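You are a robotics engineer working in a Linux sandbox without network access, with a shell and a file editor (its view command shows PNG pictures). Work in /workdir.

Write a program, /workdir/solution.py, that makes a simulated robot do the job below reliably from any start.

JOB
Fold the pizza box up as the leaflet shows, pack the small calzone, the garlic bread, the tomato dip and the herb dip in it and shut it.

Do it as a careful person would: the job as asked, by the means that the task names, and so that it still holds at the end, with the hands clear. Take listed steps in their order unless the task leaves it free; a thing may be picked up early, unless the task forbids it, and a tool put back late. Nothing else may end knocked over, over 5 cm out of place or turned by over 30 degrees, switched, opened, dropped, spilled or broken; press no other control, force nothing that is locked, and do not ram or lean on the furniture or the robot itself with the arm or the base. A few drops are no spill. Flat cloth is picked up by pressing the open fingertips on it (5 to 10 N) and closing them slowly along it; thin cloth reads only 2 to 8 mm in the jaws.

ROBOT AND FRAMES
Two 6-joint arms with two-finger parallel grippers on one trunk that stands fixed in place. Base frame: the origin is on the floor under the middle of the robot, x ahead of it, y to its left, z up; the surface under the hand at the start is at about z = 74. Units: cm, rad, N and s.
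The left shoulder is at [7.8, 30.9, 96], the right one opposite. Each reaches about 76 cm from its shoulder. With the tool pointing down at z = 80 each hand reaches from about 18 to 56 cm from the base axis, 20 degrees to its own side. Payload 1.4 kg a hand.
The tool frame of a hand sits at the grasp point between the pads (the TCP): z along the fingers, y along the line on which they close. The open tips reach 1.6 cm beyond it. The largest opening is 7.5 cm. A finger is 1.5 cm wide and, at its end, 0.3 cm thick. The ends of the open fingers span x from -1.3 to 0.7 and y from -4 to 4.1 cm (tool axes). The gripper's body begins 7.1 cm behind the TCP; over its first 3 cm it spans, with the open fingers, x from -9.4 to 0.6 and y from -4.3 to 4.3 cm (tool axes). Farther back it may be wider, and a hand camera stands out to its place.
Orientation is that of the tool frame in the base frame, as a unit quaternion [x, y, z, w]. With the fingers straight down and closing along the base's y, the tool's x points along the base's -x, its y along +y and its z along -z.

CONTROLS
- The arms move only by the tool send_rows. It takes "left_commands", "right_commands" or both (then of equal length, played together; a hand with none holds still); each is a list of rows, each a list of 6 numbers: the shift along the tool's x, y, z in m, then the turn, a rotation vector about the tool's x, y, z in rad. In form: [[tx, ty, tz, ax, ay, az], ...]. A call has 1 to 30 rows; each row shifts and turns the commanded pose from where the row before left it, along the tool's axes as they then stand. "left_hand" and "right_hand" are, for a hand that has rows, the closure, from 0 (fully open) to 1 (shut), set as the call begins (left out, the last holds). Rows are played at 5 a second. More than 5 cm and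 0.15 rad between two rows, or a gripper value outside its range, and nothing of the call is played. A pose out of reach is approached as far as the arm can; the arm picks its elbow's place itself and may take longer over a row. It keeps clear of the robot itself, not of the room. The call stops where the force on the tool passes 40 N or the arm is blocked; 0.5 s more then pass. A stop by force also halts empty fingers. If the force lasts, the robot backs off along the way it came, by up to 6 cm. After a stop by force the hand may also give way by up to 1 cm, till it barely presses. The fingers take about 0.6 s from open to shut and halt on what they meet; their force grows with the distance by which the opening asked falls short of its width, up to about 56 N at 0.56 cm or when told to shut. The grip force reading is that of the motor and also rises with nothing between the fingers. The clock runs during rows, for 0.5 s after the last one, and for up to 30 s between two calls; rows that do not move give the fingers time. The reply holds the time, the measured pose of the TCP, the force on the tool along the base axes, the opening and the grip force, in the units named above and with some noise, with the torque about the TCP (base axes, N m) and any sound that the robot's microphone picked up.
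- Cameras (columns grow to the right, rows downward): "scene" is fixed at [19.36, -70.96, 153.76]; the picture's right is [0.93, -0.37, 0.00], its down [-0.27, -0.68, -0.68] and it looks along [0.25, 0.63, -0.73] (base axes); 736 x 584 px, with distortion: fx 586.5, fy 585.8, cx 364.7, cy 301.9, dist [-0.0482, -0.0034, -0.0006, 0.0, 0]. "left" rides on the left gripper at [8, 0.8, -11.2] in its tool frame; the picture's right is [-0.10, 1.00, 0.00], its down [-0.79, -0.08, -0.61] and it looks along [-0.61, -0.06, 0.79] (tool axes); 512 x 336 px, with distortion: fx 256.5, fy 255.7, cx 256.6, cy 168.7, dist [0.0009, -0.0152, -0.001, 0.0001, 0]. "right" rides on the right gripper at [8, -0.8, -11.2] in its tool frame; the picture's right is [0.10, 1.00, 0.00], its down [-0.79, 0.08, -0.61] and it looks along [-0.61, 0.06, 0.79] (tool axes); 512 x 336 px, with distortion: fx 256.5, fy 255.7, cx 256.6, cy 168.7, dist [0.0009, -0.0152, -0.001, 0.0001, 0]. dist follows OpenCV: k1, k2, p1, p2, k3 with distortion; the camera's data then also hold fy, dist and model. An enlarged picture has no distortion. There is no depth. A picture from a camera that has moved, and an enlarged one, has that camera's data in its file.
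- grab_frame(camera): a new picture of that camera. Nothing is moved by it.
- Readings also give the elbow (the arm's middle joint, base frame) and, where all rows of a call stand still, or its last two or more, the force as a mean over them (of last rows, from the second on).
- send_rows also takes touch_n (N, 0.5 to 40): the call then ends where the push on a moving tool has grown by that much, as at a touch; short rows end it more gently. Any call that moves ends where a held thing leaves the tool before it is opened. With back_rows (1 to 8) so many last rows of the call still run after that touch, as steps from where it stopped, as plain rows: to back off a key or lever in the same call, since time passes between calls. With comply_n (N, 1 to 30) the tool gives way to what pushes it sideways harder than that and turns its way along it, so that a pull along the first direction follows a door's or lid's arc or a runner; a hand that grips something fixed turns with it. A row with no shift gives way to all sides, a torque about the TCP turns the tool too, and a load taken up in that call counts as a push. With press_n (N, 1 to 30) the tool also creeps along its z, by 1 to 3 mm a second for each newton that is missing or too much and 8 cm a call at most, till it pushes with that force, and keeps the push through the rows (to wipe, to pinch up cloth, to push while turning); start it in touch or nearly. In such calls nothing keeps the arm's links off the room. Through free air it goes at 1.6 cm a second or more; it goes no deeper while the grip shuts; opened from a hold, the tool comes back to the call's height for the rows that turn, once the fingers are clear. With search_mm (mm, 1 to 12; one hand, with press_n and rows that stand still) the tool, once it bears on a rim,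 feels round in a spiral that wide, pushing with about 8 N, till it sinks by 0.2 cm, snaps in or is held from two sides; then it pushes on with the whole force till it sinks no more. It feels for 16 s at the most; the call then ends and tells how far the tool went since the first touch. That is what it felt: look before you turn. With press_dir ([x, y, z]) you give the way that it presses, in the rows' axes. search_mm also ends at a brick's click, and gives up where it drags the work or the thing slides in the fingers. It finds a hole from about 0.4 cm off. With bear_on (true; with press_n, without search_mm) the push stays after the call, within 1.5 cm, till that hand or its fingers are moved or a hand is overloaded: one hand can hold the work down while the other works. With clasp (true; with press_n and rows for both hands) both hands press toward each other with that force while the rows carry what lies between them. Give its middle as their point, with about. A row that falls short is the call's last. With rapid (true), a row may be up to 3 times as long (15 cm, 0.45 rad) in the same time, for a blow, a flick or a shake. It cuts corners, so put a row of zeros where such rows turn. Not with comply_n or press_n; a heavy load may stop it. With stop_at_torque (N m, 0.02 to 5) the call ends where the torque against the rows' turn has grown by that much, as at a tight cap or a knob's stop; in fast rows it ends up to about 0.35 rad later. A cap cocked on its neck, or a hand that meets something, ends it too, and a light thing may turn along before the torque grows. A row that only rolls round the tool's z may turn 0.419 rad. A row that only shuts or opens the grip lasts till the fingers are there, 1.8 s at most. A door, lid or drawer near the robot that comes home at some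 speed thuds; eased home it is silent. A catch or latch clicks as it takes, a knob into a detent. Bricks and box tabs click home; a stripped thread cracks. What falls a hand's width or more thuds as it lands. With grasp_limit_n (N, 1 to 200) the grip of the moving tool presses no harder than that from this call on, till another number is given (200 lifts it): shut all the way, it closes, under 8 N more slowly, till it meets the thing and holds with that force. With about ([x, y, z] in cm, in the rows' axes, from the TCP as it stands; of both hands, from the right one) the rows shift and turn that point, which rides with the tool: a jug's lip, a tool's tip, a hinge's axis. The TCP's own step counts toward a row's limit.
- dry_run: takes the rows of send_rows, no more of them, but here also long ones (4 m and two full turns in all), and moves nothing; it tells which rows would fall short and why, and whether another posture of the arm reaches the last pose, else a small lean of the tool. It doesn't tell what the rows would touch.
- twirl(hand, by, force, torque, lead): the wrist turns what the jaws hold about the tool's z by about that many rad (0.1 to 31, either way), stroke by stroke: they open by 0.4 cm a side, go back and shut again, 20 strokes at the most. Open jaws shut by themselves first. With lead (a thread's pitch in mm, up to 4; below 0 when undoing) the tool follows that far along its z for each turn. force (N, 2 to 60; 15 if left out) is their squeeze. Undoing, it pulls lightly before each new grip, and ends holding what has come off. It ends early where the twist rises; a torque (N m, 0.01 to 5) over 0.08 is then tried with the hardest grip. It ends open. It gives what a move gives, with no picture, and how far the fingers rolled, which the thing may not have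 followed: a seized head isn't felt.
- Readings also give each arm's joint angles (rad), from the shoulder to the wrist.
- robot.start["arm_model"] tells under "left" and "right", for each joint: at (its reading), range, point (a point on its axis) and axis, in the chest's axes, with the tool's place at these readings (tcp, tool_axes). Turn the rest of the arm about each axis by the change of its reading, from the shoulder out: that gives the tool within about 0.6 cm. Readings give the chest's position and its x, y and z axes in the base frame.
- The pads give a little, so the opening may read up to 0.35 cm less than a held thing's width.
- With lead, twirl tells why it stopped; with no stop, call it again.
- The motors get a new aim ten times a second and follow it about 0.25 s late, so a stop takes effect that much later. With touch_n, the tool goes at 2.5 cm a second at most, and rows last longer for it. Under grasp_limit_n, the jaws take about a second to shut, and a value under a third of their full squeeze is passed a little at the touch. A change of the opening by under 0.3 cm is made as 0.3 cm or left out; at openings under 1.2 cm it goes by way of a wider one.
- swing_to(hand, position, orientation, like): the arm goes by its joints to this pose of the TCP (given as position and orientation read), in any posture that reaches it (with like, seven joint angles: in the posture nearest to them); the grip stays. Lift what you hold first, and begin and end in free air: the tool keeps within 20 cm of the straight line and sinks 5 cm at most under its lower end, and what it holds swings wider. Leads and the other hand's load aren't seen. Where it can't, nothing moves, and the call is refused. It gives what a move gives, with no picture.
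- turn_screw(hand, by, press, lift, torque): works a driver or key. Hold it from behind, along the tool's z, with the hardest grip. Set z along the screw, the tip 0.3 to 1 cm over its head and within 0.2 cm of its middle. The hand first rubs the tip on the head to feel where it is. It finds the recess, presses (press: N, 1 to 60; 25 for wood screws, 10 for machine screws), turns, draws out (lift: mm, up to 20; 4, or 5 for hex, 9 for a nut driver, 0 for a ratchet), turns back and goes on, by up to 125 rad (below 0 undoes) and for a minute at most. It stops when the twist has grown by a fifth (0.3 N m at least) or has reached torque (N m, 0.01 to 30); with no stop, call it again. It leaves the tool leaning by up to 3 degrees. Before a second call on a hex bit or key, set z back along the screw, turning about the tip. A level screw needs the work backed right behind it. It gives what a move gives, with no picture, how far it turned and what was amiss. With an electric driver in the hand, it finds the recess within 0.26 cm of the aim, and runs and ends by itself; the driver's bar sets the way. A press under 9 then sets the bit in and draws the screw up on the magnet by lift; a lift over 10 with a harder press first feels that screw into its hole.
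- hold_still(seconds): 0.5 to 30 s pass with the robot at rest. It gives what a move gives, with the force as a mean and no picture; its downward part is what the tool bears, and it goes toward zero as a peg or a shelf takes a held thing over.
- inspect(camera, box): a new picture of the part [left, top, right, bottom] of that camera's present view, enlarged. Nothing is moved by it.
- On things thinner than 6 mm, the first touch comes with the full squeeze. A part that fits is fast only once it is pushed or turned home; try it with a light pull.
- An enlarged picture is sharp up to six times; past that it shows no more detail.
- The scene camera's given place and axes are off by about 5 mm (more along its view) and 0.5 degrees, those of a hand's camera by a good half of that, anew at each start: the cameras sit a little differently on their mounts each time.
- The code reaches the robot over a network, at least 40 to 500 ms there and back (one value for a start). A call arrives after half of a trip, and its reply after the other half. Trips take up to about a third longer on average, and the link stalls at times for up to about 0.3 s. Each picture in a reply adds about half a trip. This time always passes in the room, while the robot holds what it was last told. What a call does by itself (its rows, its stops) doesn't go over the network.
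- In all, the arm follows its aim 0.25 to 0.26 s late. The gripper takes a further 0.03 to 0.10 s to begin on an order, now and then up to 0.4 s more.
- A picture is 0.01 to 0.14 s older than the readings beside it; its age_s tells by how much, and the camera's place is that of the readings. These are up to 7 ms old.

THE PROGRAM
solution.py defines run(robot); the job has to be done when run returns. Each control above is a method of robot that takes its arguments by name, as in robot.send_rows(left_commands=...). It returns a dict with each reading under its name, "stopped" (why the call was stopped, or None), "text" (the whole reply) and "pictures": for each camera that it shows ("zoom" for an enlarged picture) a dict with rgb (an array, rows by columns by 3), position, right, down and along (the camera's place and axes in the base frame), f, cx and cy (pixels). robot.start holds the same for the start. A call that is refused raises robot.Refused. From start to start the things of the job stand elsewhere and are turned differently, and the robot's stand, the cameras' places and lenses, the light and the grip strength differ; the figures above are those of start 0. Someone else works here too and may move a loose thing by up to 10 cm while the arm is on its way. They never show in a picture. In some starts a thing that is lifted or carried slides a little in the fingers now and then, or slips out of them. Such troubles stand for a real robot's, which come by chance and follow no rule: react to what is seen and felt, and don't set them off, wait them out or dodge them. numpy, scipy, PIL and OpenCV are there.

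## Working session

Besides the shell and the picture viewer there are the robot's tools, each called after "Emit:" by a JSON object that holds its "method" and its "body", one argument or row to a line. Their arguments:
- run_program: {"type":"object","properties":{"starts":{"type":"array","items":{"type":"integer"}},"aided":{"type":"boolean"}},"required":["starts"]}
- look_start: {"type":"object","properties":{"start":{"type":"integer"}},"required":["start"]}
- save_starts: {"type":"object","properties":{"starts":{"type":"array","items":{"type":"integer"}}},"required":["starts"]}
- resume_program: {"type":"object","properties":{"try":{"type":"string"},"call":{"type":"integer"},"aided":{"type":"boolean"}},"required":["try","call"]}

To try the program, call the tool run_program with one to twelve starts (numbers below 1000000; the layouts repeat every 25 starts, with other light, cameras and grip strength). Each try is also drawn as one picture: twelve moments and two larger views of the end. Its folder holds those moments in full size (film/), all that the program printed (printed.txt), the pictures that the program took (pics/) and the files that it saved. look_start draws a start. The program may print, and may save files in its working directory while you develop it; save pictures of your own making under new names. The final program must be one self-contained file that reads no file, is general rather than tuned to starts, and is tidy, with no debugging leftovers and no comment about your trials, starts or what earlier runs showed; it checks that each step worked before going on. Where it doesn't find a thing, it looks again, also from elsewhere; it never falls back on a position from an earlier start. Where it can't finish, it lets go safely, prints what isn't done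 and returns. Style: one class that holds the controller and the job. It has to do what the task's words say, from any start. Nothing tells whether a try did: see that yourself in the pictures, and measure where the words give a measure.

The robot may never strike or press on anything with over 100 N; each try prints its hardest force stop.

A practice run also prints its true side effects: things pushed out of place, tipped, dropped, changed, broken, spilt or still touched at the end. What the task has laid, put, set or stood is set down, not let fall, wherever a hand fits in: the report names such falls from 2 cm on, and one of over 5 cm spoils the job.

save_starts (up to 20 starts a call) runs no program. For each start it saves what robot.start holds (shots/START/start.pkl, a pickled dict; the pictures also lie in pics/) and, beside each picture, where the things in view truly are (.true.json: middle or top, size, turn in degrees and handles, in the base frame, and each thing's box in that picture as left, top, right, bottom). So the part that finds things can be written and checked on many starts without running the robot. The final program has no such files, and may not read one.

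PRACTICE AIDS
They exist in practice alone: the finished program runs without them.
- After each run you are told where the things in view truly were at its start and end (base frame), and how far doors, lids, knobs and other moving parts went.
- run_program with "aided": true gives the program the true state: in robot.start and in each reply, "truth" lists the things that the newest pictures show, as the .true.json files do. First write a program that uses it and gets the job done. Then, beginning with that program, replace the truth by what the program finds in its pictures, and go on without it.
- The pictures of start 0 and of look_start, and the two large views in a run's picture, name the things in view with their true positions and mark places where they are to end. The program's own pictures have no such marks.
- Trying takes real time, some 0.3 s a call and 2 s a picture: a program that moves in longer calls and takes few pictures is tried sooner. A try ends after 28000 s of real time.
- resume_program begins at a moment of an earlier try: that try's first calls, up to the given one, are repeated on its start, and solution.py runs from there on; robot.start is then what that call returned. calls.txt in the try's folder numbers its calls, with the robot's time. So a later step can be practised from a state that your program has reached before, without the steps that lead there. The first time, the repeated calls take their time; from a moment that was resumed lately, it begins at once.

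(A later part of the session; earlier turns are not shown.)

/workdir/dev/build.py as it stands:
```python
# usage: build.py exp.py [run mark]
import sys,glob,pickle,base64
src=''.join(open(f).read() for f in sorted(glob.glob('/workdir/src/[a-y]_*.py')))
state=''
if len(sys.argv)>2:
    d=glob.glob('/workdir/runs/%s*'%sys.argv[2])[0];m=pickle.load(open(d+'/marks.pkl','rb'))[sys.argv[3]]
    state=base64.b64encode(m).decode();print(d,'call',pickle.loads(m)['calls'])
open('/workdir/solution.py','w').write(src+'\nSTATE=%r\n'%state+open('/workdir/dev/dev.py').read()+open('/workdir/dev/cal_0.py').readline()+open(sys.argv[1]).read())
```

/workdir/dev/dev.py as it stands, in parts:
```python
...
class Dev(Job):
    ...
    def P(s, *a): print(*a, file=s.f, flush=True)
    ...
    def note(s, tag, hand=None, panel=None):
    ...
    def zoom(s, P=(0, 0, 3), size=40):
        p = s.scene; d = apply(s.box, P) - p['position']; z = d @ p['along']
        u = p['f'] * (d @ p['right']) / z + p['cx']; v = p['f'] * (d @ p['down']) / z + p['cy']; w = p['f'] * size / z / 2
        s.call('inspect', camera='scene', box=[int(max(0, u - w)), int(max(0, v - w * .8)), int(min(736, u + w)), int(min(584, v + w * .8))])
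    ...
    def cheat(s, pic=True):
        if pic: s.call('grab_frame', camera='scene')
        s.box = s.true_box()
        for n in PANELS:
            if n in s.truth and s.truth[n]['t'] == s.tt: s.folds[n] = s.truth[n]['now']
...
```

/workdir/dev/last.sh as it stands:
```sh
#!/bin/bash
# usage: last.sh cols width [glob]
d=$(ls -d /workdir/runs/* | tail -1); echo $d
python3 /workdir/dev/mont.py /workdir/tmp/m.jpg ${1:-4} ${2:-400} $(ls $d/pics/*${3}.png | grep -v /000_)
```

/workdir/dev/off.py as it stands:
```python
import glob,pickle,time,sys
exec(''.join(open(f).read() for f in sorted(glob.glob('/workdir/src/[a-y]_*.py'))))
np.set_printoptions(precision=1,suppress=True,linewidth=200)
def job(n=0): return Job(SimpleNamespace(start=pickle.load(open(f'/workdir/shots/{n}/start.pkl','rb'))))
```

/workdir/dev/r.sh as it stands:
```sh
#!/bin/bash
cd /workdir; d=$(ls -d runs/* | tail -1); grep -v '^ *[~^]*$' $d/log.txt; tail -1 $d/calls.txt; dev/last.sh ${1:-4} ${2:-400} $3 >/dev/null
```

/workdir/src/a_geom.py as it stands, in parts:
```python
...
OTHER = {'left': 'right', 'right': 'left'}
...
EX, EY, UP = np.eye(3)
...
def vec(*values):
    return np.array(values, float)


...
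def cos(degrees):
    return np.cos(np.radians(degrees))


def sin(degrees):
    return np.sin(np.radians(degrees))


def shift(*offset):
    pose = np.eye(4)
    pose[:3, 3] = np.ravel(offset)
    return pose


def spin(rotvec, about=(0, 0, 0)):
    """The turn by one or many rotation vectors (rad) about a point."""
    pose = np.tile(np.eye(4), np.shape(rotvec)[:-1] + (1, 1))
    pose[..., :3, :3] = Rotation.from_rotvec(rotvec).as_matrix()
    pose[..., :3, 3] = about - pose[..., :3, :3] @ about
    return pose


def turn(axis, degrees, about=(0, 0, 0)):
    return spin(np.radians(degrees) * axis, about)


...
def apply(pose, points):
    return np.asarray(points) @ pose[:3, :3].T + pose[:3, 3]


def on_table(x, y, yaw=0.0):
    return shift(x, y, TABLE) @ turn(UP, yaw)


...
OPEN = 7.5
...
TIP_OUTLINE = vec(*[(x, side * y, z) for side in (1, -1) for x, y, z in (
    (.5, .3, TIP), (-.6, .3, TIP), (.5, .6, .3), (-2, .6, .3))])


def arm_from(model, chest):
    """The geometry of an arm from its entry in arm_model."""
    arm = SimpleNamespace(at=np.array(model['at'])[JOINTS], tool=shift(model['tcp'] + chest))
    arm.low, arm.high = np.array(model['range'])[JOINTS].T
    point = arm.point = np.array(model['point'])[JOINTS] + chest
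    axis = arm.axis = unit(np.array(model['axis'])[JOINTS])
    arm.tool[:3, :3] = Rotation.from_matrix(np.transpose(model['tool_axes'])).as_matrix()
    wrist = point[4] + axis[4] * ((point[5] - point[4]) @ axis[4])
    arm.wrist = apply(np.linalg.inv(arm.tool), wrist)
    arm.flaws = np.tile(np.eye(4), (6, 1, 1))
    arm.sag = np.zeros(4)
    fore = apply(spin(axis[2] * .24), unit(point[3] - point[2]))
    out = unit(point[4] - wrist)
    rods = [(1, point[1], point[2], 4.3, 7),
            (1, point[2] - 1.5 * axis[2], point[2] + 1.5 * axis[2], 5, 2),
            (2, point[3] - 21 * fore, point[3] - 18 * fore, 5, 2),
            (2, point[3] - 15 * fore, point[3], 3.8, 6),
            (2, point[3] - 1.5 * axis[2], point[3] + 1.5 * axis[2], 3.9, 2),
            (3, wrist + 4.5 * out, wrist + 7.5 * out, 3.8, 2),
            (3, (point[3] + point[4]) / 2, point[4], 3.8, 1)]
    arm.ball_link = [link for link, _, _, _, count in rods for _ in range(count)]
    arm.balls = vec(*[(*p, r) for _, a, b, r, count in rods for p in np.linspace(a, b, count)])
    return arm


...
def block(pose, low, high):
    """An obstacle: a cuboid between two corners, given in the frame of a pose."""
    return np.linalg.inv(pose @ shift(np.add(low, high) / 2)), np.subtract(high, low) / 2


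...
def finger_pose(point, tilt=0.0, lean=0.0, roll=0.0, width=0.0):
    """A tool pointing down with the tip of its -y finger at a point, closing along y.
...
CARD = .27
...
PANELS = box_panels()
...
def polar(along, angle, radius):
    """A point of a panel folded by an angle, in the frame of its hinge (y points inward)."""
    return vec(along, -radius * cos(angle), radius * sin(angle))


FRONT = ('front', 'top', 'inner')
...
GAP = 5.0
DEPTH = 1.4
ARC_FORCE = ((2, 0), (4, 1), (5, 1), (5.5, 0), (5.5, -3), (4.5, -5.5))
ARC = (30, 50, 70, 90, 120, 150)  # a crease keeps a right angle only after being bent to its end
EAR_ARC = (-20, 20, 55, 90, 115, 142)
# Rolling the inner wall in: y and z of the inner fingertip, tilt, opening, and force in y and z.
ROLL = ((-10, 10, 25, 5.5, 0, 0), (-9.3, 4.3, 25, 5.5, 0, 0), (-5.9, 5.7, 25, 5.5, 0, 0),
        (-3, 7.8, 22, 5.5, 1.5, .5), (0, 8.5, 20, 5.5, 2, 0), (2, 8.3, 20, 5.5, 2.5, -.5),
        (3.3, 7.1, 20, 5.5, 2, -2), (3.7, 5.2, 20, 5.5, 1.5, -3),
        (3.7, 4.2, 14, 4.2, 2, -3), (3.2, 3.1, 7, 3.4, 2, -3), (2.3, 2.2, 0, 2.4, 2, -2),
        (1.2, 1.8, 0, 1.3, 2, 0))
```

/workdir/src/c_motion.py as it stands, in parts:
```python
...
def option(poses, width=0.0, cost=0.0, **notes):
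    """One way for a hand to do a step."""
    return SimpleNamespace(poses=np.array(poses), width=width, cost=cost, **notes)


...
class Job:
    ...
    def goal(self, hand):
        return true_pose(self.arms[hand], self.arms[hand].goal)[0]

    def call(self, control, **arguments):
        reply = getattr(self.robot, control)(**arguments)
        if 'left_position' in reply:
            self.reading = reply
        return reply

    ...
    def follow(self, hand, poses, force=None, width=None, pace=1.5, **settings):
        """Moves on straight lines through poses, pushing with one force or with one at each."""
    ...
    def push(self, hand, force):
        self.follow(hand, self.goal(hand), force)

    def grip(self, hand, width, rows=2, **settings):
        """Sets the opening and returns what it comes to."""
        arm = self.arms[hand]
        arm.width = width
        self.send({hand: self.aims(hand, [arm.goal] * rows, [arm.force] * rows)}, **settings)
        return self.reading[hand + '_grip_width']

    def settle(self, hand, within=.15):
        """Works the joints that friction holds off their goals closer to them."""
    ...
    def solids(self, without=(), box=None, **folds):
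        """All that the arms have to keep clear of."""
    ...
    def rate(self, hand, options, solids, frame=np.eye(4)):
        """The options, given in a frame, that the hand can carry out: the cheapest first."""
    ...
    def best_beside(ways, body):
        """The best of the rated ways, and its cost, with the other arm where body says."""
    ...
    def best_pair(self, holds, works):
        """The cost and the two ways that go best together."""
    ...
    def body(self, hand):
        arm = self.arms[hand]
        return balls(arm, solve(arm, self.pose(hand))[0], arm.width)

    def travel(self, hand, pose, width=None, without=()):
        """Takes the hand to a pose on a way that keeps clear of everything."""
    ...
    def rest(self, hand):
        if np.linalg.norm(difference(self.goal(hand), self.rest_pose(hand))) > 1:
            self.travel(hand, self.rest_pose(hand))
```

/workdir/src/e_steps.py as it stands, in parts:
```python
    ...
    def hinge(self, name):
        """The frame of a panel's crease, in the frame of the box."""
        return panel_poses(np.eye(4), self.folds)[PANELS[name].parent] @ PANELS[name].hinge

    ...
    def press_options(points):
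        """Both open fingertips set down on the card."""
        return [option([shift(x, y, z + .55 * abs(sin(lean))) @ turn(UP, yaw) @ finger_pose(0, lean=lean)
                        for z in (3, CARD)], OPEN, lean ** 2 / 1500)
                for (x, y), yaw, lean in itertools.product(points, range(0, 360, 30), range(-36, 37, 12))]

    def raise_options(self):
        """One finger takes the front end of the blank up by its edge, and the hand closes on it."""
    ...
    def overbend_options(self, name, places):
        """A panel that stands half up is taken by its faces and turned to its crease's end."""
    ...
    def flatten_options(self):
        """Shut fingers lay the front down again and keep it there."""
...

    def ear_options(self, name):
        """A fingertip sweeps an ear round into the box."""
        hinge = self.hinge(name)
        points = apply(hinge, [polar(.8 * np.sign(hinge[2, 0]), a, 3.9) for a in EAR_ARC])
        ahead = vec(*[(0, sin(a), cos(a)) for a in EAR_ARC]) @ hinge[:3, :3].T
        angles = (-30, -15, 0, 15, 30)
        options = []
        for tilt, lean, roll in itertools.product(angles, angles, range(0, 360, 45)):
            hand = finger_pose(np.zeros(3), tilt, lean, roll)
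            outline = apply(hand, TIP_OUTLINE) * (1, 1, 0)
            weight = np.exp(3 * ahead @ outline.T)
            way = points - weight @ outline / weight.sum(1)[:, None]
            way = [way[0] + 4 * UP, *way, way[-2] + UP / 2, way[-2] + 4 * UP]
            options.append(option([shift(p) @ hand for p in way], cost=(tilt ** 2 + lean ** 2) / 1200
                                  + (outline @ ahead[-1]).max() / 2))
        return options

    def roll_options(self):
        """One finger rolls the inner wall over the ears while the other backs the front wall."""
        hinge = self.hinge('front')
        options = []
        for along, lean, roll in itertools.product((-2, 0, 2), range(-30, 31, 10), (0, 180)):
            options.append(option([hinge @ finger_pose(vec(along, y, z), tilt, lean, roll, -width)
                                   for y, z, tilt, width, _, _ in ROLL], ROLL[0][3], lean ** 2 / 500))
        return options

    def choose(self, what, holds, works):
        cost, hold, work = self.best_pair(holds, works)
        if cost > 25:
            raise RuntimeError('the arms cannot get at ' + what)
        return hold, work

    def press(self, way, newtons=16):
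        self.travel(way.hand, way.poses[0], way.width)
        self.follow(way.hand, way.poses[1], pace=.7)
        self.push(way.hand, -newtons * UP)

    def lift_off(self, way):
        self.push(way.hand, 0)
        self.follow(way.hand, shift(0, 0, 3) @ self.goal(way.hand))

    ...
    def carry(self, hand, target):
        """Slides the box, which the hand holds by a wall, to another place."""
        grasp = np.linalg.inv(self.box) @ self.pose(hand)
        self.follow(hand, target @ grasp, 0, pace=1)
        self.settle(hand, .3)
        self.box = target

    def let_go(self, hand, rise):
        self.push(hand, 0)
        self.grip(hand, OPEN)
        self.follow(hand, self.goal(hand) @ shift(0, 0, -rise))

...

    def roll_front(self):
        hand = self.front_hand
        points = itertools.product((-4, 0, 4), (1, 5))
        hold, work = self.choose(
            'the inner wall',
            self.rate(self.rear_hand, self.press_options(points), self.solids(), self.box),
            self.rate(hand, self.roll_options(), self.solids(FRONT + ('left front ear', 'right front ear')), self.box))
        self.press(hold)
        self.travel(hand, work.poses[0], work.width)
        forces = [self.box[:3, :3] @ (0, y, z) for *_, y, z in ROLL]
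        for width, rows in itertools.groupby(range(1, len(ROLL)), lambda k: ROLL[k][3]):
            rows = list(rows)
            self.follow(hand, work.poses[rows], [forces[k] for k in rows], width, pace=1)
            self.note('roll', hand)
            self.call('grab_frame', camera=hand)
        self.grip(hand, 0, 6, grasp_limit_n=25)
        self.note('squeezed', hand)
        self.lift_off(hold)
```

```bash
cd /workdir
python3 - <<'E'
p='src/a_geom.py'; s=open(p).read()
s=s.replace("EAR_ARC = (-20, 20, 55, 90, 115, 142)","EAR_ARC = (-40, -10, 25, 60, 90, 115, 138)")
open(p,'w').write(s)
E
cat > dev/x6.py <<'E'
def fold_ears(self, names, flat):
        hold = None
        for name in names:
            works = self.rate(self.rear_hand, self.ear_options(name), self.solids([name], front=0), self.box)
            cost, work = self.best_beside(works, self.body(self.front_hand)) if hold else (np.inf, None)
            if cost > 5:
                if hold:
                    self.lift_off(hold)
                    self.folds['front'] = 15
                if flat: holds = self.rate(self.front_hand, self.flatten_options(), self.solids(FRONT), self.box)
                else: holds = self.rate(self.front_hand, self.press_options(itertools.product((-2, 2), (-4, 0))), self.solids(), self.box)
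                for way in holds:
                    way.body.middle = way.body.middle[-1:]
                hold, work = self.choose('the ' + name, holds, works)
                self.rest(self.rear_hand)
                hold.poses = hold.poses[-2:]
                self.press(hold)
                if flat: self.folds['front'] = 0
                self.note('held', hold.hand)
            self.travel(work.hand, work.poses[0], 0)
            self.follow(work.hand, work.poses[1:-2], pace=1.2)
            self.settle(work.hand, .4)
            self.call('hold_still', seconds=3)
            self.note('ear', work.hand)
            self.follow(work.hand, work.poses[-2:])
            self.folds[name] = 80
        self.lift_off(hold)
        self.folds['front'] = 15
        self.note('off', hold.hand)
def ears(s):
    fold_ears(s, ('left front ear', 'right front ear'), True); fold_ears(s, ('left back ear', 'right back ear'), False)
    s.rest('left'); s.rest('right'); s.zoom(); s.cheat(False); s.note('seen')
def front2(s):
    hand = 'right'
    hold, work = s.choose('the front wall', s.rate('left', s.press_options(itertools.product((-2, 0, 2), (1, 4))), s.solids(), s.box), s.rate(hand, s.raise_options(), s.solids(FRONT + ('left front ear', 'right front ear')), s.box))
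    s.press(hold); inward = s.box[:3, 1]
    over, planted, at_edge = work.poses[:3]
    s.travel(hand, shift(-1.5 * inward) @ over, work.width)
    s.follow(hand, shift(-1.5 * inward + .5 * UP) @ planted); s.settle(hand)
    s.follow(hand, shift(.5 * UP + .5 * inward) @ at_edge, 5 * inward, pace=.5)
    s.follow(hand, work.poses[3:6], 5 * inward, pace=.8); s.note('lifted', hand)
    s.follow(hand, work.poses[6:-1], 2 * inward); s.note('upright', hand)
    s.grip(hand, 0, rows=3); s.follow(hand, work.poses[-1], 0)
    H = s.box @ s.hinge('front')
    s.follow(hand, H @ turn(EX, -14) @ np.linalg.inv(H) @ work.poses[-1]); s.call('hold_still', seconds=5); s.note('pinched', hand)
    s.let_go(hand, 9); s.zoom(); s.cheat(False); s.note('seen')
def roll(s):
    hand = 'right'
    cost, work = s.best_beside(s.rate(hand, s.roll_options(), s.solids(FRONT + ('left front ear', 'right front ear')), s.box), s.body('left')); s.P(cost)
    s.travel(hand, work.poses[0], work.width)
    forces = [s.box[:3, :3] @ (0, y, z) for *_, y, z in ROLL]
    for rows in ([1, 2, 3, 4], [5], [6], [7], [8], [9], [10], [11]):
        s.follow(hand, work.poses[rows], [forces[k] for k in rows], ROLL[rows[0]][3], pace=1)
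        s.note('roll', hand)
        s.call('grab_frame', camera=hand)
    s.grip(hand, 0, 6, grasp_limit_n=25)
    s.note('squeezed', hand); s.call('grab_frame', camera=hand)
    s.let_go('right', 6); s.rest('right'); s.zoom(); s.cheat(False); s.note('seen')
STEPS = [ears, front2, roll]
E
python3 dev/build.py dev/x6.py 032 over
```

```text
/workdir/runs/032_start0 call 208
```

Emit:
{"method": "resume_program", "body": {
  "try": "032_start0",
  "call": 208,
  "aided": true
}}

```text
start 0: the program ran to its end; ended at 376 s after 141 calls; force stops 0; side effects: pz box is still touched; picture: runs/034_start0/film.png
truly, at the start (base frame, cm): pizza box middle [47.5, -14.2, 74.1], turned -1.0 degrees; small calzone middle [54.0, 33.8, 76.5], turned 142.0 degrees; pizza box inside top [47.5, -14.0, 74.3], turned -1.0 degrees; garlic bread middle [43.7, 42.0, 76.2], turned 142.0 degrees; tomato dip middle [33.7, -41.8, 75.5], turned -107.0 degrees; herb dip middle [56.1, -43.2, 75.5], turned 125.0 degrees; serving board middle [49.4, 37.6, 74.5], turned 52.0 degrees; pizza box left side middle [35.4, -13.9, 74.1], turned to 0.0 degrees (shut 90.0, open 0.0); pizza box left front ear middle [35.1, -26.7, 74.1], turned to -0.0 degrees (shut 90.0, open 0.0); pizza box left back ear middle [35.7, -1.3, 74.1], turned to 0.0 degrees (shut 90.0, open 0.0); pizza box lid flap middle [48.4, 22.2, 74.1], turned to 0.0 degrees (shut 90.0, open 0.0); pizza box front wall middle [47.2, -26.8, 74.1], turned to -0.0 degrees (shut 90.0, open 0.0); pizza box back wall middle [47.8, -1.6, 74.1], turned to -0.0 degrees (shut 90.0, open 0.0); pizza box wall top middle [47.1, -29.6, 74.1], turned to -0.0 degrees (shut 90.0, open 0.0); pizza box inner wall middle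 [47.1, -32.4, 74.1], turned to 0.0 degrees (shut 90.0, open 0.0); pizza box left lid wing middle [37.0, 11.1, 74.1], turned to 0.0 degrees (shut 90.0, open 0.0)
truly, at the end (base frame, cm): pizza box middle [36.9, -3.2, 74.1], turned 35.0 degrees; small calzone middle [54.0, 33.8, 76.5], turned 142.0 degrees; pizza box inside top [36.8, -3.1, 74.3], turned 35.0 degrees; garlic bread middle [43.7, 42.0, 76.2], turned 142.0 degrees; tomato dip middle [33.7, -41.8, 75.5], turned -107.0 degrees; herb dip middle [56.1, -43.2, 75.5], turned 125.0 degrees; pizza box back wall middle [29.5, 7.1, 74.1], turned to 0.0 degrees (shut 90.0, open 0.0); pizza box left side middle [28.8, -8.9, 76.6], turned to 85.5 degrees (shut 90.0, open 0.0); pizza box right side middle [45.4, 2.9, 76.5], turned to 70.2 degrees (shut 90.0, open 0.0); pizza box left back ear middle [21.3, 1.2, 76.6], turned to -5.6 degrees (shut 90.0, open 0.0); pizza box right back ear middle [38.2, 13.2, 76.4], turned to -3.3 degrees (shut 90.0, open 0.0); pizza box front wall middle [44.2, -13.5, 74.2], turned to 2.1 degrees (shut 90.0, open 0.0); pizza box lid middle [22.5, 17.0, 74.1], turned to -0.0 degrees (shut 90.0, open 0.0); pizza box left front ear middle [37.2, -18.1, 76.7], turned to 31.1 degrees (shut 90.0, open 0.0); pizza box wall top middle [45.8, -15.7, 74.5], turned to 29.4 degrees (shut 90.0, open 0.0); pizza box right front ear middle [52.7, -7.5, 76.5], turned to 1.1 degrees (shut 90.0, open 0.0)
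truly, parts that move: pizza box left side turns from 90 (shut) to 0 (open) degrees: 0 at the start, 0 to 143.6 on the way, 85.5 at the end; pizza box left front ear turns from 90 (shut) to 0 (open) degrees: -0 at the start, -20 to 31.1 on the way, 31.1 at the end; pizza box left back ear turns from 90 (shut) to 0 (open) degrees: 0 at the start, -17.2 to 1 on the way, -5.6 at the end; pizza box lid flap turns from 90 (shut) to 0 (open) degrees: 0 at the start, 0 to 0 on the way, 0 at the end; pizza box front wall turns from 90 (shut) to 0 (open) degrees: -0 at the start, -0.2 to 13.6 on the way, 2.1 at the end; pizza box back wall turns from 90 (shut) to 0 (open) degrees: -0 at the start, -0.7 to 0.5 on the way, 0 at the end; pizza box wall top turns from 90 (shut) to 0 (open) degrees: -0 at the start, -0.5 to 63.8 on the way, 29.4 at the end; pizza box inner wall turns from 90 (shut) to 0 (open) degrees: 0 at the start, -0.9 to 13.2 on the way, -0.8 at the end
```

```bash
cd /workdir && dev/r.sh 4 400
```

```text
plan the left front ear 68 17 hold 0.8 work 1.4 crowd -0.09
held r [ -7.3 -18.3 0.2] e [-0.3 0.2 -0.1] F [ 0. 1. 17.] w0.00 pb=[41.0, -2.3, 74.2]/23/0 ls=86 lfe=-14 lbe=-6 lw=1 rfe=-10 rs=74 rbe=-3 rw=1
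ear l [-6.2 -7. 3.9] e [0.1 0.1 0.1] F [ 0. -0. -1.] w0.00 lfe=31
ear l [ 7.1 -9.3 4.6] e [ 0.6 -0.9 0.9] F [ 3. -3. 6.] w0.00 pb=[36.5, -2.7, 74.2]/35/0 rfe=12 rs=98
off r [ -6.7 -18.3 3.5] e [0.3 0.2 0.2] F [ 0. -1. -1.] w0.00 fr=2 rfe=1 rs=75
plan the left back ear 108 18 hold 0.1 work 1.2 crowd -0.11
held r [ 1.2 -3.7 0.1] e [-0.8 0.3 -0.3] F [ 0. 2. 20.] w7.49 pb=[36.5, -2.7, 74.1]/35/0
ear l [-7.1 7.3 3.7] e [ 0.2 0.1 -0.1] F [-2. 2. 1.] w0.00 rs=68
ear l [7.3 7. 3.7] e [ 0.1 0.2 -0.1] F [-1. 2. 1.] w0.00 rs=69
off r [ 1.9 -3.7 3.3] e [-0.1 0.3 -0.1] F [ 1. 0. -1.] w7.49 pb=[36.5, -2.7, 74.2]/35/0 rs=70
seen
== ears: call 273, 310 s
plan the front wall 142 12 hold 0.9 work 0.1 crowd -0.16
lifted r [ -2.2 -14.2 6.1] e [-0.7 1.4 -1.3] F [ 3. -4. -2.] w5.03 pb=[36.8, -3.2, 74.1]/35/0 to=63 in=13
upright r [-2.1 -7.9 3.2] e [-0.6 1.3 -0.1] F [0. 0. 1.] w4.99 to=29 in=-1
pinched r [-1.7 -9.8 2.8] e [-0.2 0.2 -0.3] F [ 3. -1. -1.] w0.00
seen
== front2: call 311, 348 s
0.8
roll r [ -2.5 -11.3 7.5] e [-0.5 1.5 -0.2] F [ 3. -2. 0.] w5.50
roll r [-2.8 -9.3 7.1] e [-0.8 1.5 -0.4] F [ 2. -1. -1.] w5.50
roll r [-3.3 -8.1 5.6] e [-1.3 1.3 -0.7] F [-0. 1. 1.] w5.50
roll r [-3.4 -8.2 3.3] e [-1.4 0.9 -1.1] F [ 0. -1. 2.] w5.50
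roll r [-3.4 -7.1 2.9] e [-1.4 1.4 -0.9] F [ 3. 0. -1.] w4.17
roll r [-3.6 -7.2 2. ] e [-1.6 1.5 -1. ] F [ 2. -0. -1.] w3.39 pb=[36.9, -3.2, 74.1]/35/0
roll r [-3.4 -7.6 1.4] e [-1.4 1.5 -0.9] F [ 2. -1. 0.] w2.38
roll r [-2.9 -8.3 1.4] e [-0.9 1.3 -0.6] F [-1. 0. 1.] w1.29
squeezed r [-3. -8.3 1.2] e [-1. 1.3 -0.7] F [1. 1. 0.] w0.00
seen
== roll: call 349, 376 s
349 376.2 s inspect
```

```bash
cd /workdir
python3 - <<'E'
p='src/a_geom.py'; s=open(p).read()
s=s.replace("(.5, .6, .3), (-2, .6, .3))])","(.5, .7, -.6), (-2.9, .7, -.6))])")
open(p,'w').write(s)
p='src/e_steps.py'; s=open(p).read()
a=s.index("    def ear_options"); b=s.index("    def roll_options")
s=s[:a]+'''    def ear_options(self, name):
        """A fingertip sweeps an ear round into the box."""
        hinge = self.hinge(name)
        points = apply(hinge, [polar(0, a, 3.4) for a in EAR_ARC])
        ahead = vec(*[(0, sin(a), cos(a)) for a in EAR_ARC]) @ hinge[:3, :3].T
        swing = np.sign(hinge[2, 0]) * (np.array(EAR_ARC) - 50)
        angles = (-30, -15, 0, 15, 30)
        options = []
        for tilt, lean, roll, share in itertools.product(angles, angles, range(0, 360, 30), (0, .4)):
            hand = finger_pose(0, tilt, lean) @ spin(np.outer(np.radians(roll + share * swing), UP))
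            outline = TIP_OUTLINE @ hand[:, :2, :3].swapaxes(1, 2) + hand[:, None, :2, 3]
            weight = np.exp(3 * outline @ ahead[:, :2, None])
            touch = (weight * outline).sum(1) / weight.sum(1)
            hand[:, :3, 3] += points - np.pad(touch, ((0, 0), (0, 1)))
            way = [shift(4 * UP) @ hand[0], *hand, hand[-2], shift(4 * UP) @ hand[-2]]
            options.append(option(way, cost=(tilt ** 2 + lean ** 2) / 1200 + np.abs(touch).mean(), tilt=tilt, lean=lean, roll=roll, share=share))
        return options

'''+s[b:]
s=s.replace("def press(self, way, newtons=16)","def press(self, way, newtons=22)")
open(p,'w').write(s)
p='dev/x6.py'; s=open(p).read()
s=s.replace("self.flatten_options()","self.press_options(itertools.product((-4, 0, 4), (-16.5,)))")
s=s.replace("            self.travel(work.hand, work.poses[0], 0)\n","            self.travel(work.hand, work.poses[0], 0); self.P(name, work.tilt, work.lean, work.roll, work.share)\n")
open(p,'w').write(s)
E
cat > dev/t.py <<'E'
exec(open('/workdir/dev/off.py').read())
s=job(0); s.folds={'left side':86,'right side':74,'front':0}; s.box=on_table(41,-2.3,23)
H=s.rate('right',s.press_options(itertools.product((-4, 0, 4), (-16.5,))),s.solids(FRONT),s.box)
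for n in [n for n in PANELS if 'ear' in n]:
    t=time.time();W=s.rate('left',s.ear_options(n),s.solids([n]),s.box); c,h,w=s.best_pair(H,W); print(n,len(W),c,w and (w.tilt,w.lean,w.roll,w.share,w.cost),time.time()-t)
E
python3 dev/t.py; python3 dev/build.py dev/x6.py 032 over
```

```text
left front ear 41 2.389556595151973 (-30, 0, 120, 0, np.float64(1.5207392533546997)) 0.3293182849884033
left back ear 30 1.4135009177072428 (0, 15, 120, 0, np.float64(1.4135009177072428)) 0.31822776794433594
right front ear 1 41.835059124117365 (-30, -15, 150, 0, np.float64(5.5236569746256095)) 0.15134167671203613
right back ear 130 0.5609959826857126 (0, 0, 330, 0, np.float64(0.5609959826857126)) 0.227708101272583
/workdir/runs/032_start0 call 208
```

```bash
cd /workdir && python3 - <<'E'
p='dev/x6.py'; s=open(p).read()
s=s.replace("fold_ears(s, ('left front ear', 'right front ear'), True); fold_ears(s, ('left back ear', 'right back ear'), False)",
"""fold_ears(s, ('left back ear', 'right back ear'), False); fold_ears(s, ('left front ear',), True); s.rest('right')
    s.front_hand, s.rear_hand = 'left', 'right'; s.folds['front'] = 2; fold_ears(s, ('right front ear',), False); s.front_hand, s.rear_hand = 'right', 'left'""")
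s=s.replace("if flat: self.folds['front'] = 0","if flat: self.folds['front'] = 0; self.call('hold_still', seconds=15)")
s=s.replace("(-2, 2), (-4, 0)","(-2, 2), (-4, 0, 4)")
open(p,'w').write(s)
E
python3 dev/build.py dev/x6.py 032 over
```

```text
/workdir/runs/032_start0 call 208
```

Emit:
{"method": "resume_program", "body": {
  "try": "032_start0",
  "call": 208,
  "aided": true
}}

```text
start 0: the program ran to its end; ended at 422 s after 174 calls; force stops 0; side effects: pz box is still touched; picture: runs/035_start0/film.png
truly, at the start (base frame, cm): pizza box middle [47.5, -14.2, 74.1], turned -1.0 degrees; small calzone middle [54.0, 33.8, 76.5], turned 142.0 degrees; pizza box inside top [47.5, -14.0, 74.3], turned -1.0 degrees; garlic bread middle [43.7, 42.0, 76.2], turned 142.0 degrees; tomato dip middle [33.7, -41.8, 75.5], turned -107.0 degrees; herb dip middle [56.1, -43.2, 75.5], turned 125.0 degrees; serving board middle [49.4, 37.6, 74.5], turned 52.0 degrees; pizza box left side middle [35.4, -13.9, 74.1], turned to 0.0 degrees (shut 90.0, open 0.0); pizza box left front ear middle [35.1, -26.7, 74.1], turned to -0.0 degrees (shut 90.0, open 0.0); pizza box left back ear middle [35.7, -1.3, 74.1], turned to 0.0 degrees (shut 90.0, open 0.0); pizza box lid flap middle [48.4, 22.2, 74.1], turned to 0.0 degrees (shut 90.0, open 0.0); pizza box front wall middle [47.2, -26.8, 74.1], turned to -0.0 degrees (shut 90.0, open 0.0); pizza box back wall middle [47.8, -1.6, 74.1], turned to -0.0 degrees (shut 90.0, open 0.0); pizza box wall top middle [47.1, -29.6, 74.1], turned to -0.0 degrees (shut 90.0, open 0.0); pizza box inner wall middle [47.1, -32.4, 74.1], turned to 0.0 degrees (shut 90.0, open 0.0); pizza box left lid wing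 middle [37.0, 11.1, 74.1], turned to 0.0 degrees (shut 90.0, open 0.0)
truly, at the end (base frame, cm): pizza box middle [41.0, -3.1, 74.1], turned 22.0 degrees; small calzone middle [54.0, 33.8, 76.5], turned 142.0 degrees; pizza box inside top [40.9, -3.0, 74.3], turned 22.0 degrees; garlic bread middle [43.7, 42.0, 76.2], turned 142.0 degrees; tomato dip middle [33.7, -41.8, 75.5], turned -107.0 degrees; herb dip middle [56.1, -43.2, 75.5], turned 125.0 degrees; pizza box back wall middle [36.4, 8.6, 74.1], turned to 0.0 degrees (shut 90.0, open 0.0); pizza box right back ear middle [44.3, 9.4, 77.2], turned to 77.4 degrees (shut 90.0, open 0.0); pizza box left side middle [31.8, -6.7, 76.6], turned to 84.5 degrees (shut 90.0, open 0.0); pizza box right side middle [50.6, 0.7, 76.5], turned to 75.0 degrees (shut 90.0, open 0.0); pizza box left back ear middle [27.2, 4.9, 76.6], turned to -0.6 degrees (shut 90.0, open 0.0); pizza box left front ear middle [38.3, -15.7, 76.9], turned to 72.3 degrees (shut 90.0, open 0.0); pizza box front wall middle [45.6, -14.9, 74.2], turned to 2.3 degrees (shut 90.0, open 0.0); pizza box lid middle [31.9, 19.9, 74.1], turned to -0.0 degrees (shut 90.0, open 0.0); pizza box right front ear middle [55.2, -11.2, 76.5], turned to 1.7 degrees (shut 90.0, open 0.0); pizza box wall top middle [46.6, -17.4, 74.5], turned to 27.4 degrees (shut 90.0, open 0.0)
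truly, parts that move: pizza box left side turns from 90 (shut) to 0 (open) degrees: 0 at the start, 0 to 137.3 on the way, 84.5 at the end; pizza box left front ear turns from 90 (shut) to 0 (open) degrees: -0 at the start, -16.7 to 123.5 on the way, 72.3 at the end; pizza box left back ear turns from 90 (shut) to 0 (open) degrees: 0 at the start, -5.6 to 0 on the way, -0.6 at the end; pizza box lid flap turns from 90 (shut) to 0 (open) degrees: 0 at the start, 0 to 0 on the way, 0 at the end; pizza box front wall turns from 90 (shut) to 0 (open) degrees: -0 at the start, -0 to 13.5 on the way, 2.3 at the end; pizza box back wall turns from 90 (shut) to 0 (open) degrees: -0 at the start, -0 to -0 on the way, 0 at the end; pizza box wall top turns from 90 (shut) to 0 (open) degrees: -0 at the start, -0.6 to 63.3 on the way, 27.4 at the end; pizza box inner wall turns from 90 (shut) to 0 (open) degrees: 0 at the start, -0.9 to 13.2 on the way, -0.9 at the end
```

```bash
cd /workdir && dev/r.sh 4 400
```

```text
plan the left back ear 181 30 hold 0.1 work 2.6 crowd -0.03
held r [-3. -3.6 0. ] e [-1. 0.4 -0.4] F [-1. -1. 28.] w7.49 pb=[41.0, -2.3, 74.1]/23/0 ls=86 lfe=-14 lbe=-6 fr=14 lw=1 rfe=-10 rs=74 rbe=-3 rw=1
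left back ear -15 30 330 0
ear l [-7.9 8.9 3.4] e [-0.4 1.4 0.4] F [11. 11. 16.] w0.00 pb=[40.9, -2.3, 74.1]/23/0 ls=137 lfe=-17 lbe=-4
right back ear -15 0 0 0
ear l [4.8 7. 3. ] e [-0.1 -0.4 0.1] F [-1. 0. -1.] w0.00 ls=86 lfe=-14 lbe=-1 rfe=-12 rs=80 rbe=133
off r [-2. -3.6 3.3] e [-0. 0.4 -0.1] F [ 1. 0. -1.] w7.49 rfe=-10 rs=73 rbe=77
plan the left front ear 101 43 hold 0.9 work 1.5 crowd -0.08
held r [ 3.3 -16.3 -0.2] e [-0.7 0.2 -0.7] F [-1. -1. 25.] w7.49 pb=[41.0, -2.3, 74.2]/23/0 fr=0
left front ear -30 0 120 0.4
ear l [-6.7 -9.6 3.5] e [ 0.3 -0.9 0.6] F [-0. -4. 6.] w0.00 ls=92 lfe=124
off r [ 4.1 -16.3 3.7] e [0.1 0.2 0.2] F [ 1. 1. -2.] w7.49 pb=[41.0, -2.2, 74.2]/23/0 ls=85 lfe=73 fr=12
plan the right front ear 123 59 hold 0.4 work 1.6 crowd -0.25
held l [-2.8 5.2 -0.3] e [-0.8 1.2 -0.8] F [ 0. -1. 26.] w7.49 pb=[41.0, -2.3, 74.1]/23/0
right front ear 15 -15 300 0.4
ear r [ 9.3 -9.3 4.2] e [ 3.4 -1.2 1.3] F [ 6. -7. 14.] w0.00 pb=[40.8, -2.4, 74.1]/22/0 lfe=72 fr=2 rfe=1 rs=92
off l [-1.8 3.9 3.6] e [ 0.2 -0.1 0.1] F [ 0. -0. -1.] w7.49 rfe=2 rs=75
seen
== ears: call 306, 356 s
plan the front wall 140 12 hold 0.9 work 0.0 crowd -0.16
lifted r [ -2.1 -14.3 6.2] e [-0.6 1.3 -1.2] F [-1. -3. -5.] w4.99 pb=[41.0, -3.1, 74.1]/22/0 to=63 in=13
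upright r [-1.9 -8.1 3.2] e [-0.4 1.1 -0.2] F [ 0. -1. 1.] w4.99 to=27 in=-1
pinched r [-1.7 -9.9 3. ] e [-0.2 0.1 -0.1] F [-4. 0. 0.] w0.00
seen
== front2: call 344, 394 s
0.2
roll r [ -2.5 -11.7 7.7] e [-0.5 1.1 -0. ] F [ 3. -1. 0.] w5.50
roll r [-2.7 -9.5 7.2] e [-0.7 1.3 -0.3] F [ 3. -0. -0.] w5.50
roll r [-2.9 -8.7 5.6] e [-0.9 0.8 -0.7] F [ 0. -1. 1.] w5.50
roll r [-3.2 -8.7 3.3] e [-1.2 0.4 -1.1] F [-0. 1. 2.] w5.50
roll r [-3.1 -7.4 2.8] e [-1.1 1.1 -1. ] F [ 2. -0. -1.] w4.21
roll r [-2.9 -7.4 2.1] e [-0.9 1.2 -0.9] F [ 0. -0. 2.] w3.39
roll r [-2.9 -7.7 1.6] e [-0.9 1.4 -0.8] F [-3. 0. 1.] w2.42
roll r [-2.6 -8.3 1.5] e [-0.6 1.3 -0.4] F [ 0. -1. 1.] w1.29
squeezed r [-2.6 -8.4 1.5] e [-0.6 1.2 -0.4] F [-0. -1. 1.] w0.00
seen
== roll: call 382, 421 s
382 421.5 s inspect
```

```bash
cd /workdir
python3 - <<'E'
p='src/a_geom.py'; s=open(p).read()
a=s.index("TIP_OUTLINE"); b=s.index("\n\ndef arm_from")
s=s[:a]+s[b:]
s=s.replace("EAR_ARC = (-40, -10, 25, 60, 90, 115, 138)","EAR_ARC = (40, 65, 90, 115, 136, 90)")
open(p,'w').write(s)
p='src/e_steps.py'; s=open(p).read()
a=s.index("    def ear_options"); b=s.index("    def roll_options")
s=s[:a]+'''    def ear_options(self, name):
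        """One finger keeps the wall beside an ear down, the other sweeps the ear into the box."""
        x, y, _ = self.hinge(name)[:3, 3]
        frame, away = shift(x, y, 0) @ turn(UP, 90 * np.sign(x)), np.sign(x * y)
        options = []
        for tilt, lean, roll in itertools.product((0, -8, -16), range(-40, 41, 10), (0, 180)):
            overhang = max(0, 47 * (away * cos(roll) < 0) - away * lean)
            if overhang < 20:
                lead, low = .55 + 4 * sin(overhang), CARD + .55 * abs(sin(lean))
                way = [((3.3, -2.3, z), OPEN) for z in (6, 0)] + [((3.3, 1.7, 0), NIP)]
                way += [((3.3 * cos(a), 3.3 * sin(a), .8), OPEN) for a in EAR_ARC]
                way += [((1.2, 3.3, 6), OPEN)]
                poses = [finger_pose(vec(away * (x + lead), y, z + low - width * sin(tilt)),
                                     tilt, lean, roll, width) for (x, y, z), width in way]
                options.append(option(frame @ poses, OPEN, (tilt ** 2 + overhang ** 2 / 2) / 200 + lean ** 2 / 2000, tilt=tilt, lean=lean, roll=roll))
        return options

'''+s[b:]
a=s.index("    def fold_ears"); b=s.index("    def roll_front")
s=s[:a]+'''    def fold_ear(self, name, hand):
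        wall = FRONT if 'front' in name else ('back',)
        works = self.rate(hand, self.ear_options(name), self.solids((name, *wall)), self.box)
        cost, work = self.best_beside(works, self.body(OTHER[hand]))
        self.P(name, len(works), cost, work.tilt, work.lean, work.roll)
        self.travel(hand, work.poses[0], OPEN)
        self.follow(hand, shift(1.5 * UP) @ work.poses[1])
        self.settle(hand, .3)
        self.follow(hand, work.poses[1], -8 * UP, pace=.7)
        self.note('down', hand)
        self.follow(hand, work.poses[2], width=NIP, pace=3)
        self.note('nipped', hand)
        self.follow(hand, work.poses[3:-2], 0, OPEN, pace=1.2)
        self.settle(hand, .4)
        self.call('hold_still', seconds=2)
        self.note('ear', hand)
        self.follow(hand, work.poses[-2:])
        self.folds[name] = 75

'''+s[b:]
open(p,'w').write(s)
p='src/a_geom.py'; s=open(p).read()
a=s.index("DEPTH = 1.4"); b=s.index("EAR_ARC")
s=s[:a]+"NIP = 3.5\n"+s[b:]
open(p,'w').write(s)
p='dev/x6.py'; s=open(p).read()
s='''def side(s, name, to):
    hand = 'left'
    ways = s.rate(hand, s.overbend_options(name, (-6, -3, 0) if name[0] == 'l' else (0, 3, 6)), s.solids([n for n in PANELS if n.startswith(name[:4])]), s.box)
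    work = ways[0]; s.P('---', name, len(ways), work.cost, work.along, work.lean)
    s.travel(hand, work.poses[0], OPEN)
    s.follow(hand, work.poses[1])
    s.settle(hand, .3)
    s.grip(hand, 0, rows=3)
    s.note('shut', hand)
    s.follow(hand, work.poses[2:5], -3 * UP)
    s.call('hold_still', seconds=15)
    s.note('over', hand)
    s.follow(hand, work.poses[5:7], 0)
    if to is not None: s.carry(hand, to)
    s.push(hand, -8 * UP); s.cheat(); s.note('held', hand)
    s.fold_ear(name.replace('side', 'front ear'), 'right')
    s.push(hand, 0); s.grip(hand, 4); s.follow(hand, shift(5 * UP) @ s.goal(hand)); s.rest('right'); s.rest('left'); s.cheat(); s.note('seen')
def over1(s):
    t = s.truth['serving board']; s.things['board'] = block(on_table(*t['centre'][:2], t['yaw']), (-5.8, -13.5, 0), (5.8, 13.5, 1))
    side(s, 'left side', on_table(39, -3, 22))
def over2(s): side(s, 'right side', None)
def ears(s):
    names = ('left back ear', 'right back ear')
    hold, work = s.choose('ears', s.rate('right', s.press_options([(0, -4)]), s.solids(), s.box), s.rate('left', s.ear_options(names[0]), s.solids((names[0], 'back')), s.box))
    s.press(hold)
    for n in names: s.fold_ear(n, 'left')
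    s.lift_off(hold); s.rest('left'); s.rest('right'); s.zoom(); s.cheat(False); s.note('seen')
'''+s[s.index('def front2'):].replace("[ears,","[over1, over2, ears,")
open(p,'w').write(s)
E
python3 dev/build.py dev/x6.py 030 flat
```

```text
/workdir/runs/030_start0 call 145
```

Emit:
{"method": "resume_program", "body": {
  "try": "030_start0",
  "call": 145,
  "aided": true
}}

```text
start 0: the program ran to its end; ended at 255 s after 98 calls; force stops 0; side effects: none; picture: runs/036_start0/film.png
truly, at the start (base frame, cm): pizza box middle [47.5, -14.2, 74.1], turned -1.0 degrees; small calzone middle [54.0, 33.8, 76.5], turned 142.0 degrees; pizza box inside top [47.5, -14.0, 74.3], turned -1.0 degrees; garlic bread middle [43.7, 42.0, 76.2], turned 142.0 degrees; tomato dip middle [33.7, -41.8, 75.5], turned -107.0 degrees; herb dip middle [56.1, -43.2, 75.5], turned 125.0 degrees; serving board middle [49.4, 37.6, 74.5], turned 52.0 degrees; pizza box left side middle [35.4, -13.9, 74.1], turned to 0.0 degrees (shut 90.0, open 0.0); pizza box left front ear middle [35.1, -26.7, 74.1], turned to -0.0 degrees (shut 90.0, open 0.0); pizza box left back ear middle [35.7, -1.3, 74.1], turned to 0.0 degrees (shut 90.0, open 0.0); pizza box lid flap middle [48.4, 22.2, 74.1], turned to 0.0 degrees (shut 90.0, open 0.0); pizza box front wall middle [47.2, -26.8, 74.1], turned to -0.0 degrees (shut 90.0, open 0.0); pizza box back wall middle [47.8, -1.6, 74.1], turned to -0.0 degrees (shut 90.0, open 0.0); pizza box wall top middle [47.1, -29.6, 74.1], turned to -0.0 degrees (shut 90.0, open 0.0); pizza box inner wall middle [47.1, -32.4, 74.1], turned to 0.0 degrees (shut 90.0, open 0.0); pizza box left lid wing middle [37.0, 11.1, 74.1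], turned to 0.0 degrees (shut 90.0, open 0.0)
truly, at the end (base frame, cm): pizza box middle [39.4, -4.4, 74.2], turned 19.0 degrees; small calzone middle [54.0, 33.8, 76.5], turned 142.0 degrees; pizza box inside top [39.3, -4.2, 74.3], turned 19.0 degrees; garlic bread middle [43.7, 42.0, 76.2], turned 142.0 degrees; tomato dip middle [33.7, -41.8, 75.5], turned -107.0 degrees; herb dip middle [56.1, -43.2, 75.5], turned 125.0 degrees; pizza box right back ear middle [45.1, 10.8, 76.6], turned to -11.6 degrees (shut 90.0, open 0.0); pizza box right side middle [48.6, -1.3, 76.6], turned to 87.6 degrees (shut 90.0, open 0.0); pizza box right front ear middle [49.2, -11.9, 76.7], turned to 80.9 degrees (shut 90.0, open 0.0); pizza box front wall middle [43.4, -16.3, 74.7], turned to 12.0 degrees (shut 90.0, open 0.0); pizza box wall top middle [44.3, -18.9, 75.2], turned to 0.8 degrees (shut 90.0, open 0.0); pizza box inner wall middle [45.1, -21.4, 75.9], turned to 0.3 degrees (shut 90.0, open 0.0); pizza box left front ear middle [36.0, -16.5, 76.8], turned to 79.0 degrees (shut 90.0, open 0.0); pizza box back wall middle [35.3, 7.6, 74.2], turned to 0.0 degrees (shut 90.0, open 0.0); pizza box left side middle [30.0, -7.5, 76.6], turned to 84.9 degrees (shut 90.0, open 0.0); pizza box right lid wing middle [41.9, 22.9, 74.2], turned to 1.3 degrees (shut 90.0, open 0.0)
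truly, parts that move: pizza box left side turns from 90 (shut) to 0 (open) degrees: 0 at the start, 0 to 142.5 on the way, 84.9 at the end; pizza box left front ear turns from 90 (shut) to 0 (open) degrees: -0 at the start, -18.1 to 141 on the way, 79 at the end; pizza box left back ear turns from 90 (shut) to 0 (open) degrees: 0 at the start, -14 to 1.1 on the way, -1 at the end; pizza box lid flap turns from 90 (shut) to 0 (open) degrees: 0 at the start, 0 to 0 on the way, 0 at the end; pizza box front wall turns from 90 (shut) to 0 (open) degrees: -0 at the start, -0 to 14.3 on the way, 12 at the end; pizza box back wall turns from 90 (shut) to 0 (open) degrees: -0 at the start, -1.1 to 0.2 on the way, 0 at the end; pizza box wall top turns from 90 (shut) to 0 (open) degrees: -0 at the start, -0.4 to 0.8 on the way, 0.8 at the end; pizza box inner wall turns from 90 (shut) to 0 (open) degrees: 0 at the start, 0 to 0.3 on the way, 0.3 at the end
```

```bash
cd /workdir && dev/r.sh 4 400
```

```text
--- left side 6 1.4418254771177526 -3 -30
shut l [-11.2 1.3 2.9] e [ 1. -1.7 1.6] F [0. 1. 1.] w0.20 pb=[37.9, -8.6, 74.2]/10/0 ls=86 lfe=-14 lbe=1 fr=14 lw=1 rfe=-3 rs=38 rw=1
over l [-7.2 2.3 1.5] e [ 0.8 -0.7 0.2] F [-2. -0. 5.] w0.20 pb=[39.7, -8.2, 74.1]/6/0 ls=143 lfe=-18 lbe=-14
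held l [-10.1 2.6 2.7] e [-0.4 -0.2 -0.2] F [ 0. -4. 4.] w0.20 pb=[38.6, -4.4, 74.1]/19/0 ls=92 lfe=-15 lbe=-1
left front ear 18 0.5329261614357158 -8 20 0
down r [ -7.9 -13.8 0.8] e [ 0.2 -0.1 -0.2] F [-1. -2. 12.] w7.49 pb=[38.6, -4.4, 74.2]/19/0 ls=91 fr=0 to=1
nipped r [ -6.1 -13.8 0.6] e [ 0.1 -0.2 -0.1] F [-4. -1. 9.] w3.47 lfe=29
ear r [-3.2 -8. 1.7] e [ 0.4 -0. -0. ] F [ 1. -1. -2.] w7.49 pb=[38.7, -4.1, 74.1]/20/0 lfe=139 fr=12
seen pb=[38.7, -4.1, 74.2]/20/0 ls=85 lfe=79
== over1: call 197, 198 s
--- right side 10 0.41818534664512264 6 10
shut l [11.9 5.7 2.8] e [-0.4 -0.3 1.5] F [-0. 0. 0.] w0.20 pb=[40.9, -3.7, 74.2]/20/0 fr=13 rfe=-13 rs=89
over l [7.8 5.7 1.6] e [-0.2 -0.3 0.4] F [-2. 0. 8.] w0.20 pb=[39.5, -4.1, 74.1]/21/0 rfe=-25 rs=146 rbe=-25
held l [9.3 6.2 2.5] e [ 0.6 -0.6 0.4] F [-0. 1. 10.] w0.20 pb=[39.9, -4.6, 74.1]/21/0 fr=12 rfe=-13 rs=92 rbe=-12
right front ear 16 1.5822587845100735 -8 -20 180
down r [ 7.8 -13.6 0.6] e [-0.4 0.1 -0.3] F [ 3. -4. 12.] w7.45 pb=[39.8, -4.6, 74.2]/20/0 fr=0 rfe=-10
nipped r [ 6. -13.9 0.5] e [-0.1 -0.2 -0.2] F [ 3. -1. 8.] w3.55 pb=[39.9, -4.6, 74.2]/21/0 rfe=32
ear r [ 3.5 -8.2 1.6] e [-0.1 -0.2 -0.2] F [-4. -1. -0.] w7.49 pb=[39.4, -4.4, 74.1]/19/0 fr=12 rfe=144 rs=91
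!! 242 left hand out of reach, approached as far as the arm can row 1 (row 1: the arm can't take that pose from this posture; short by 0.0 cm and 0.052 rad)
done: step(s); s.mark(step.__name__)
  File "solution.py", line 949, in over2
    def over2(s): side(s, 'right side', None)
  File "solution.py", line 945, in side
    s.push(hand, 0); s.grip(hand, 4); s.follow(hand, shift(5 * UP) @ s.goal(hand)); s.rest('right'); s.rest('left'); s.cheat(); s.note('seen')
  File "solution.py", line 454, in grip
    self.send({hand: self.aims(hand, [arm.goal] * rows, [arm.force] * rows)}, **settings)
  File "solution.py", line 402, in send
    self.break_off(aims, 'a move was cut short')
  File "solution.py", line 409, in break_off
    raise RuntimeError(why)
RuntimeError: a move was cut short
end pb=[39.4, -4.4, 74.2]/19/0 rfe=81 rs=88
243 254.5 s grab_frame
```

```bash
cd /workdir && cat > dev/t.py <<'E'
exec(open('/workdir/dev/off.py').read())
np.set_printoptions(precision=3)
s=job(0); P=pickle.load(open('runs/036_start0/pics.pkl','rb'))
for p in P[-2:]: print(p[0],p[2]['left'])
print(s.arms['left'].low,s.arms['left'].high)
E
python3 dev/t.py; grep -n -A3 -B3 "^242" runs/036_start0/calls.txt
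```

```text
219 [ 0.604  0.906  1.29   0.714  1.478 -0.634]
243 [ 0.602  0.904  1.281  0.726  1.47  -0.66 ]
[-2.583 -1.536  0.035 -1.536  0.035 -2.059] [3.019 2.059 3.054 1.536 3.107 2.059]
239-239 251.7 s dry_run
240-240 252.7 s send_rows
241-241 252.8 s dry_run
242:242 254.3 s send_rows
243-243 254.5 s grab_frame
```

```bash
cd /workdir && cat > solution.py <<'E'
def run(robot):
    f=open('log.txt','w')
    def show(t,r): print(t,r.get('left_joint angles'),[ (k,v) for k,v in r.items() if 'reach' in k or 'left hand' in k],r['text'][:200] if t=='dry' else '',file=f)
    show('start',robot.start)
    Z=[[0]*6]*2
    show('dry',robot.dry_run(left_commands=Z))
    show('open',robot.send_rows(left_commands=Z,left_hand=.467))
    show('again',robot.send_rows(left_commands=Z))
    show('up',robot.send_rows(left_commands=[[0,0,-.02,0,0,0]]*3))
    raise SystemExit(1)
E
```

```text
(no output)
```

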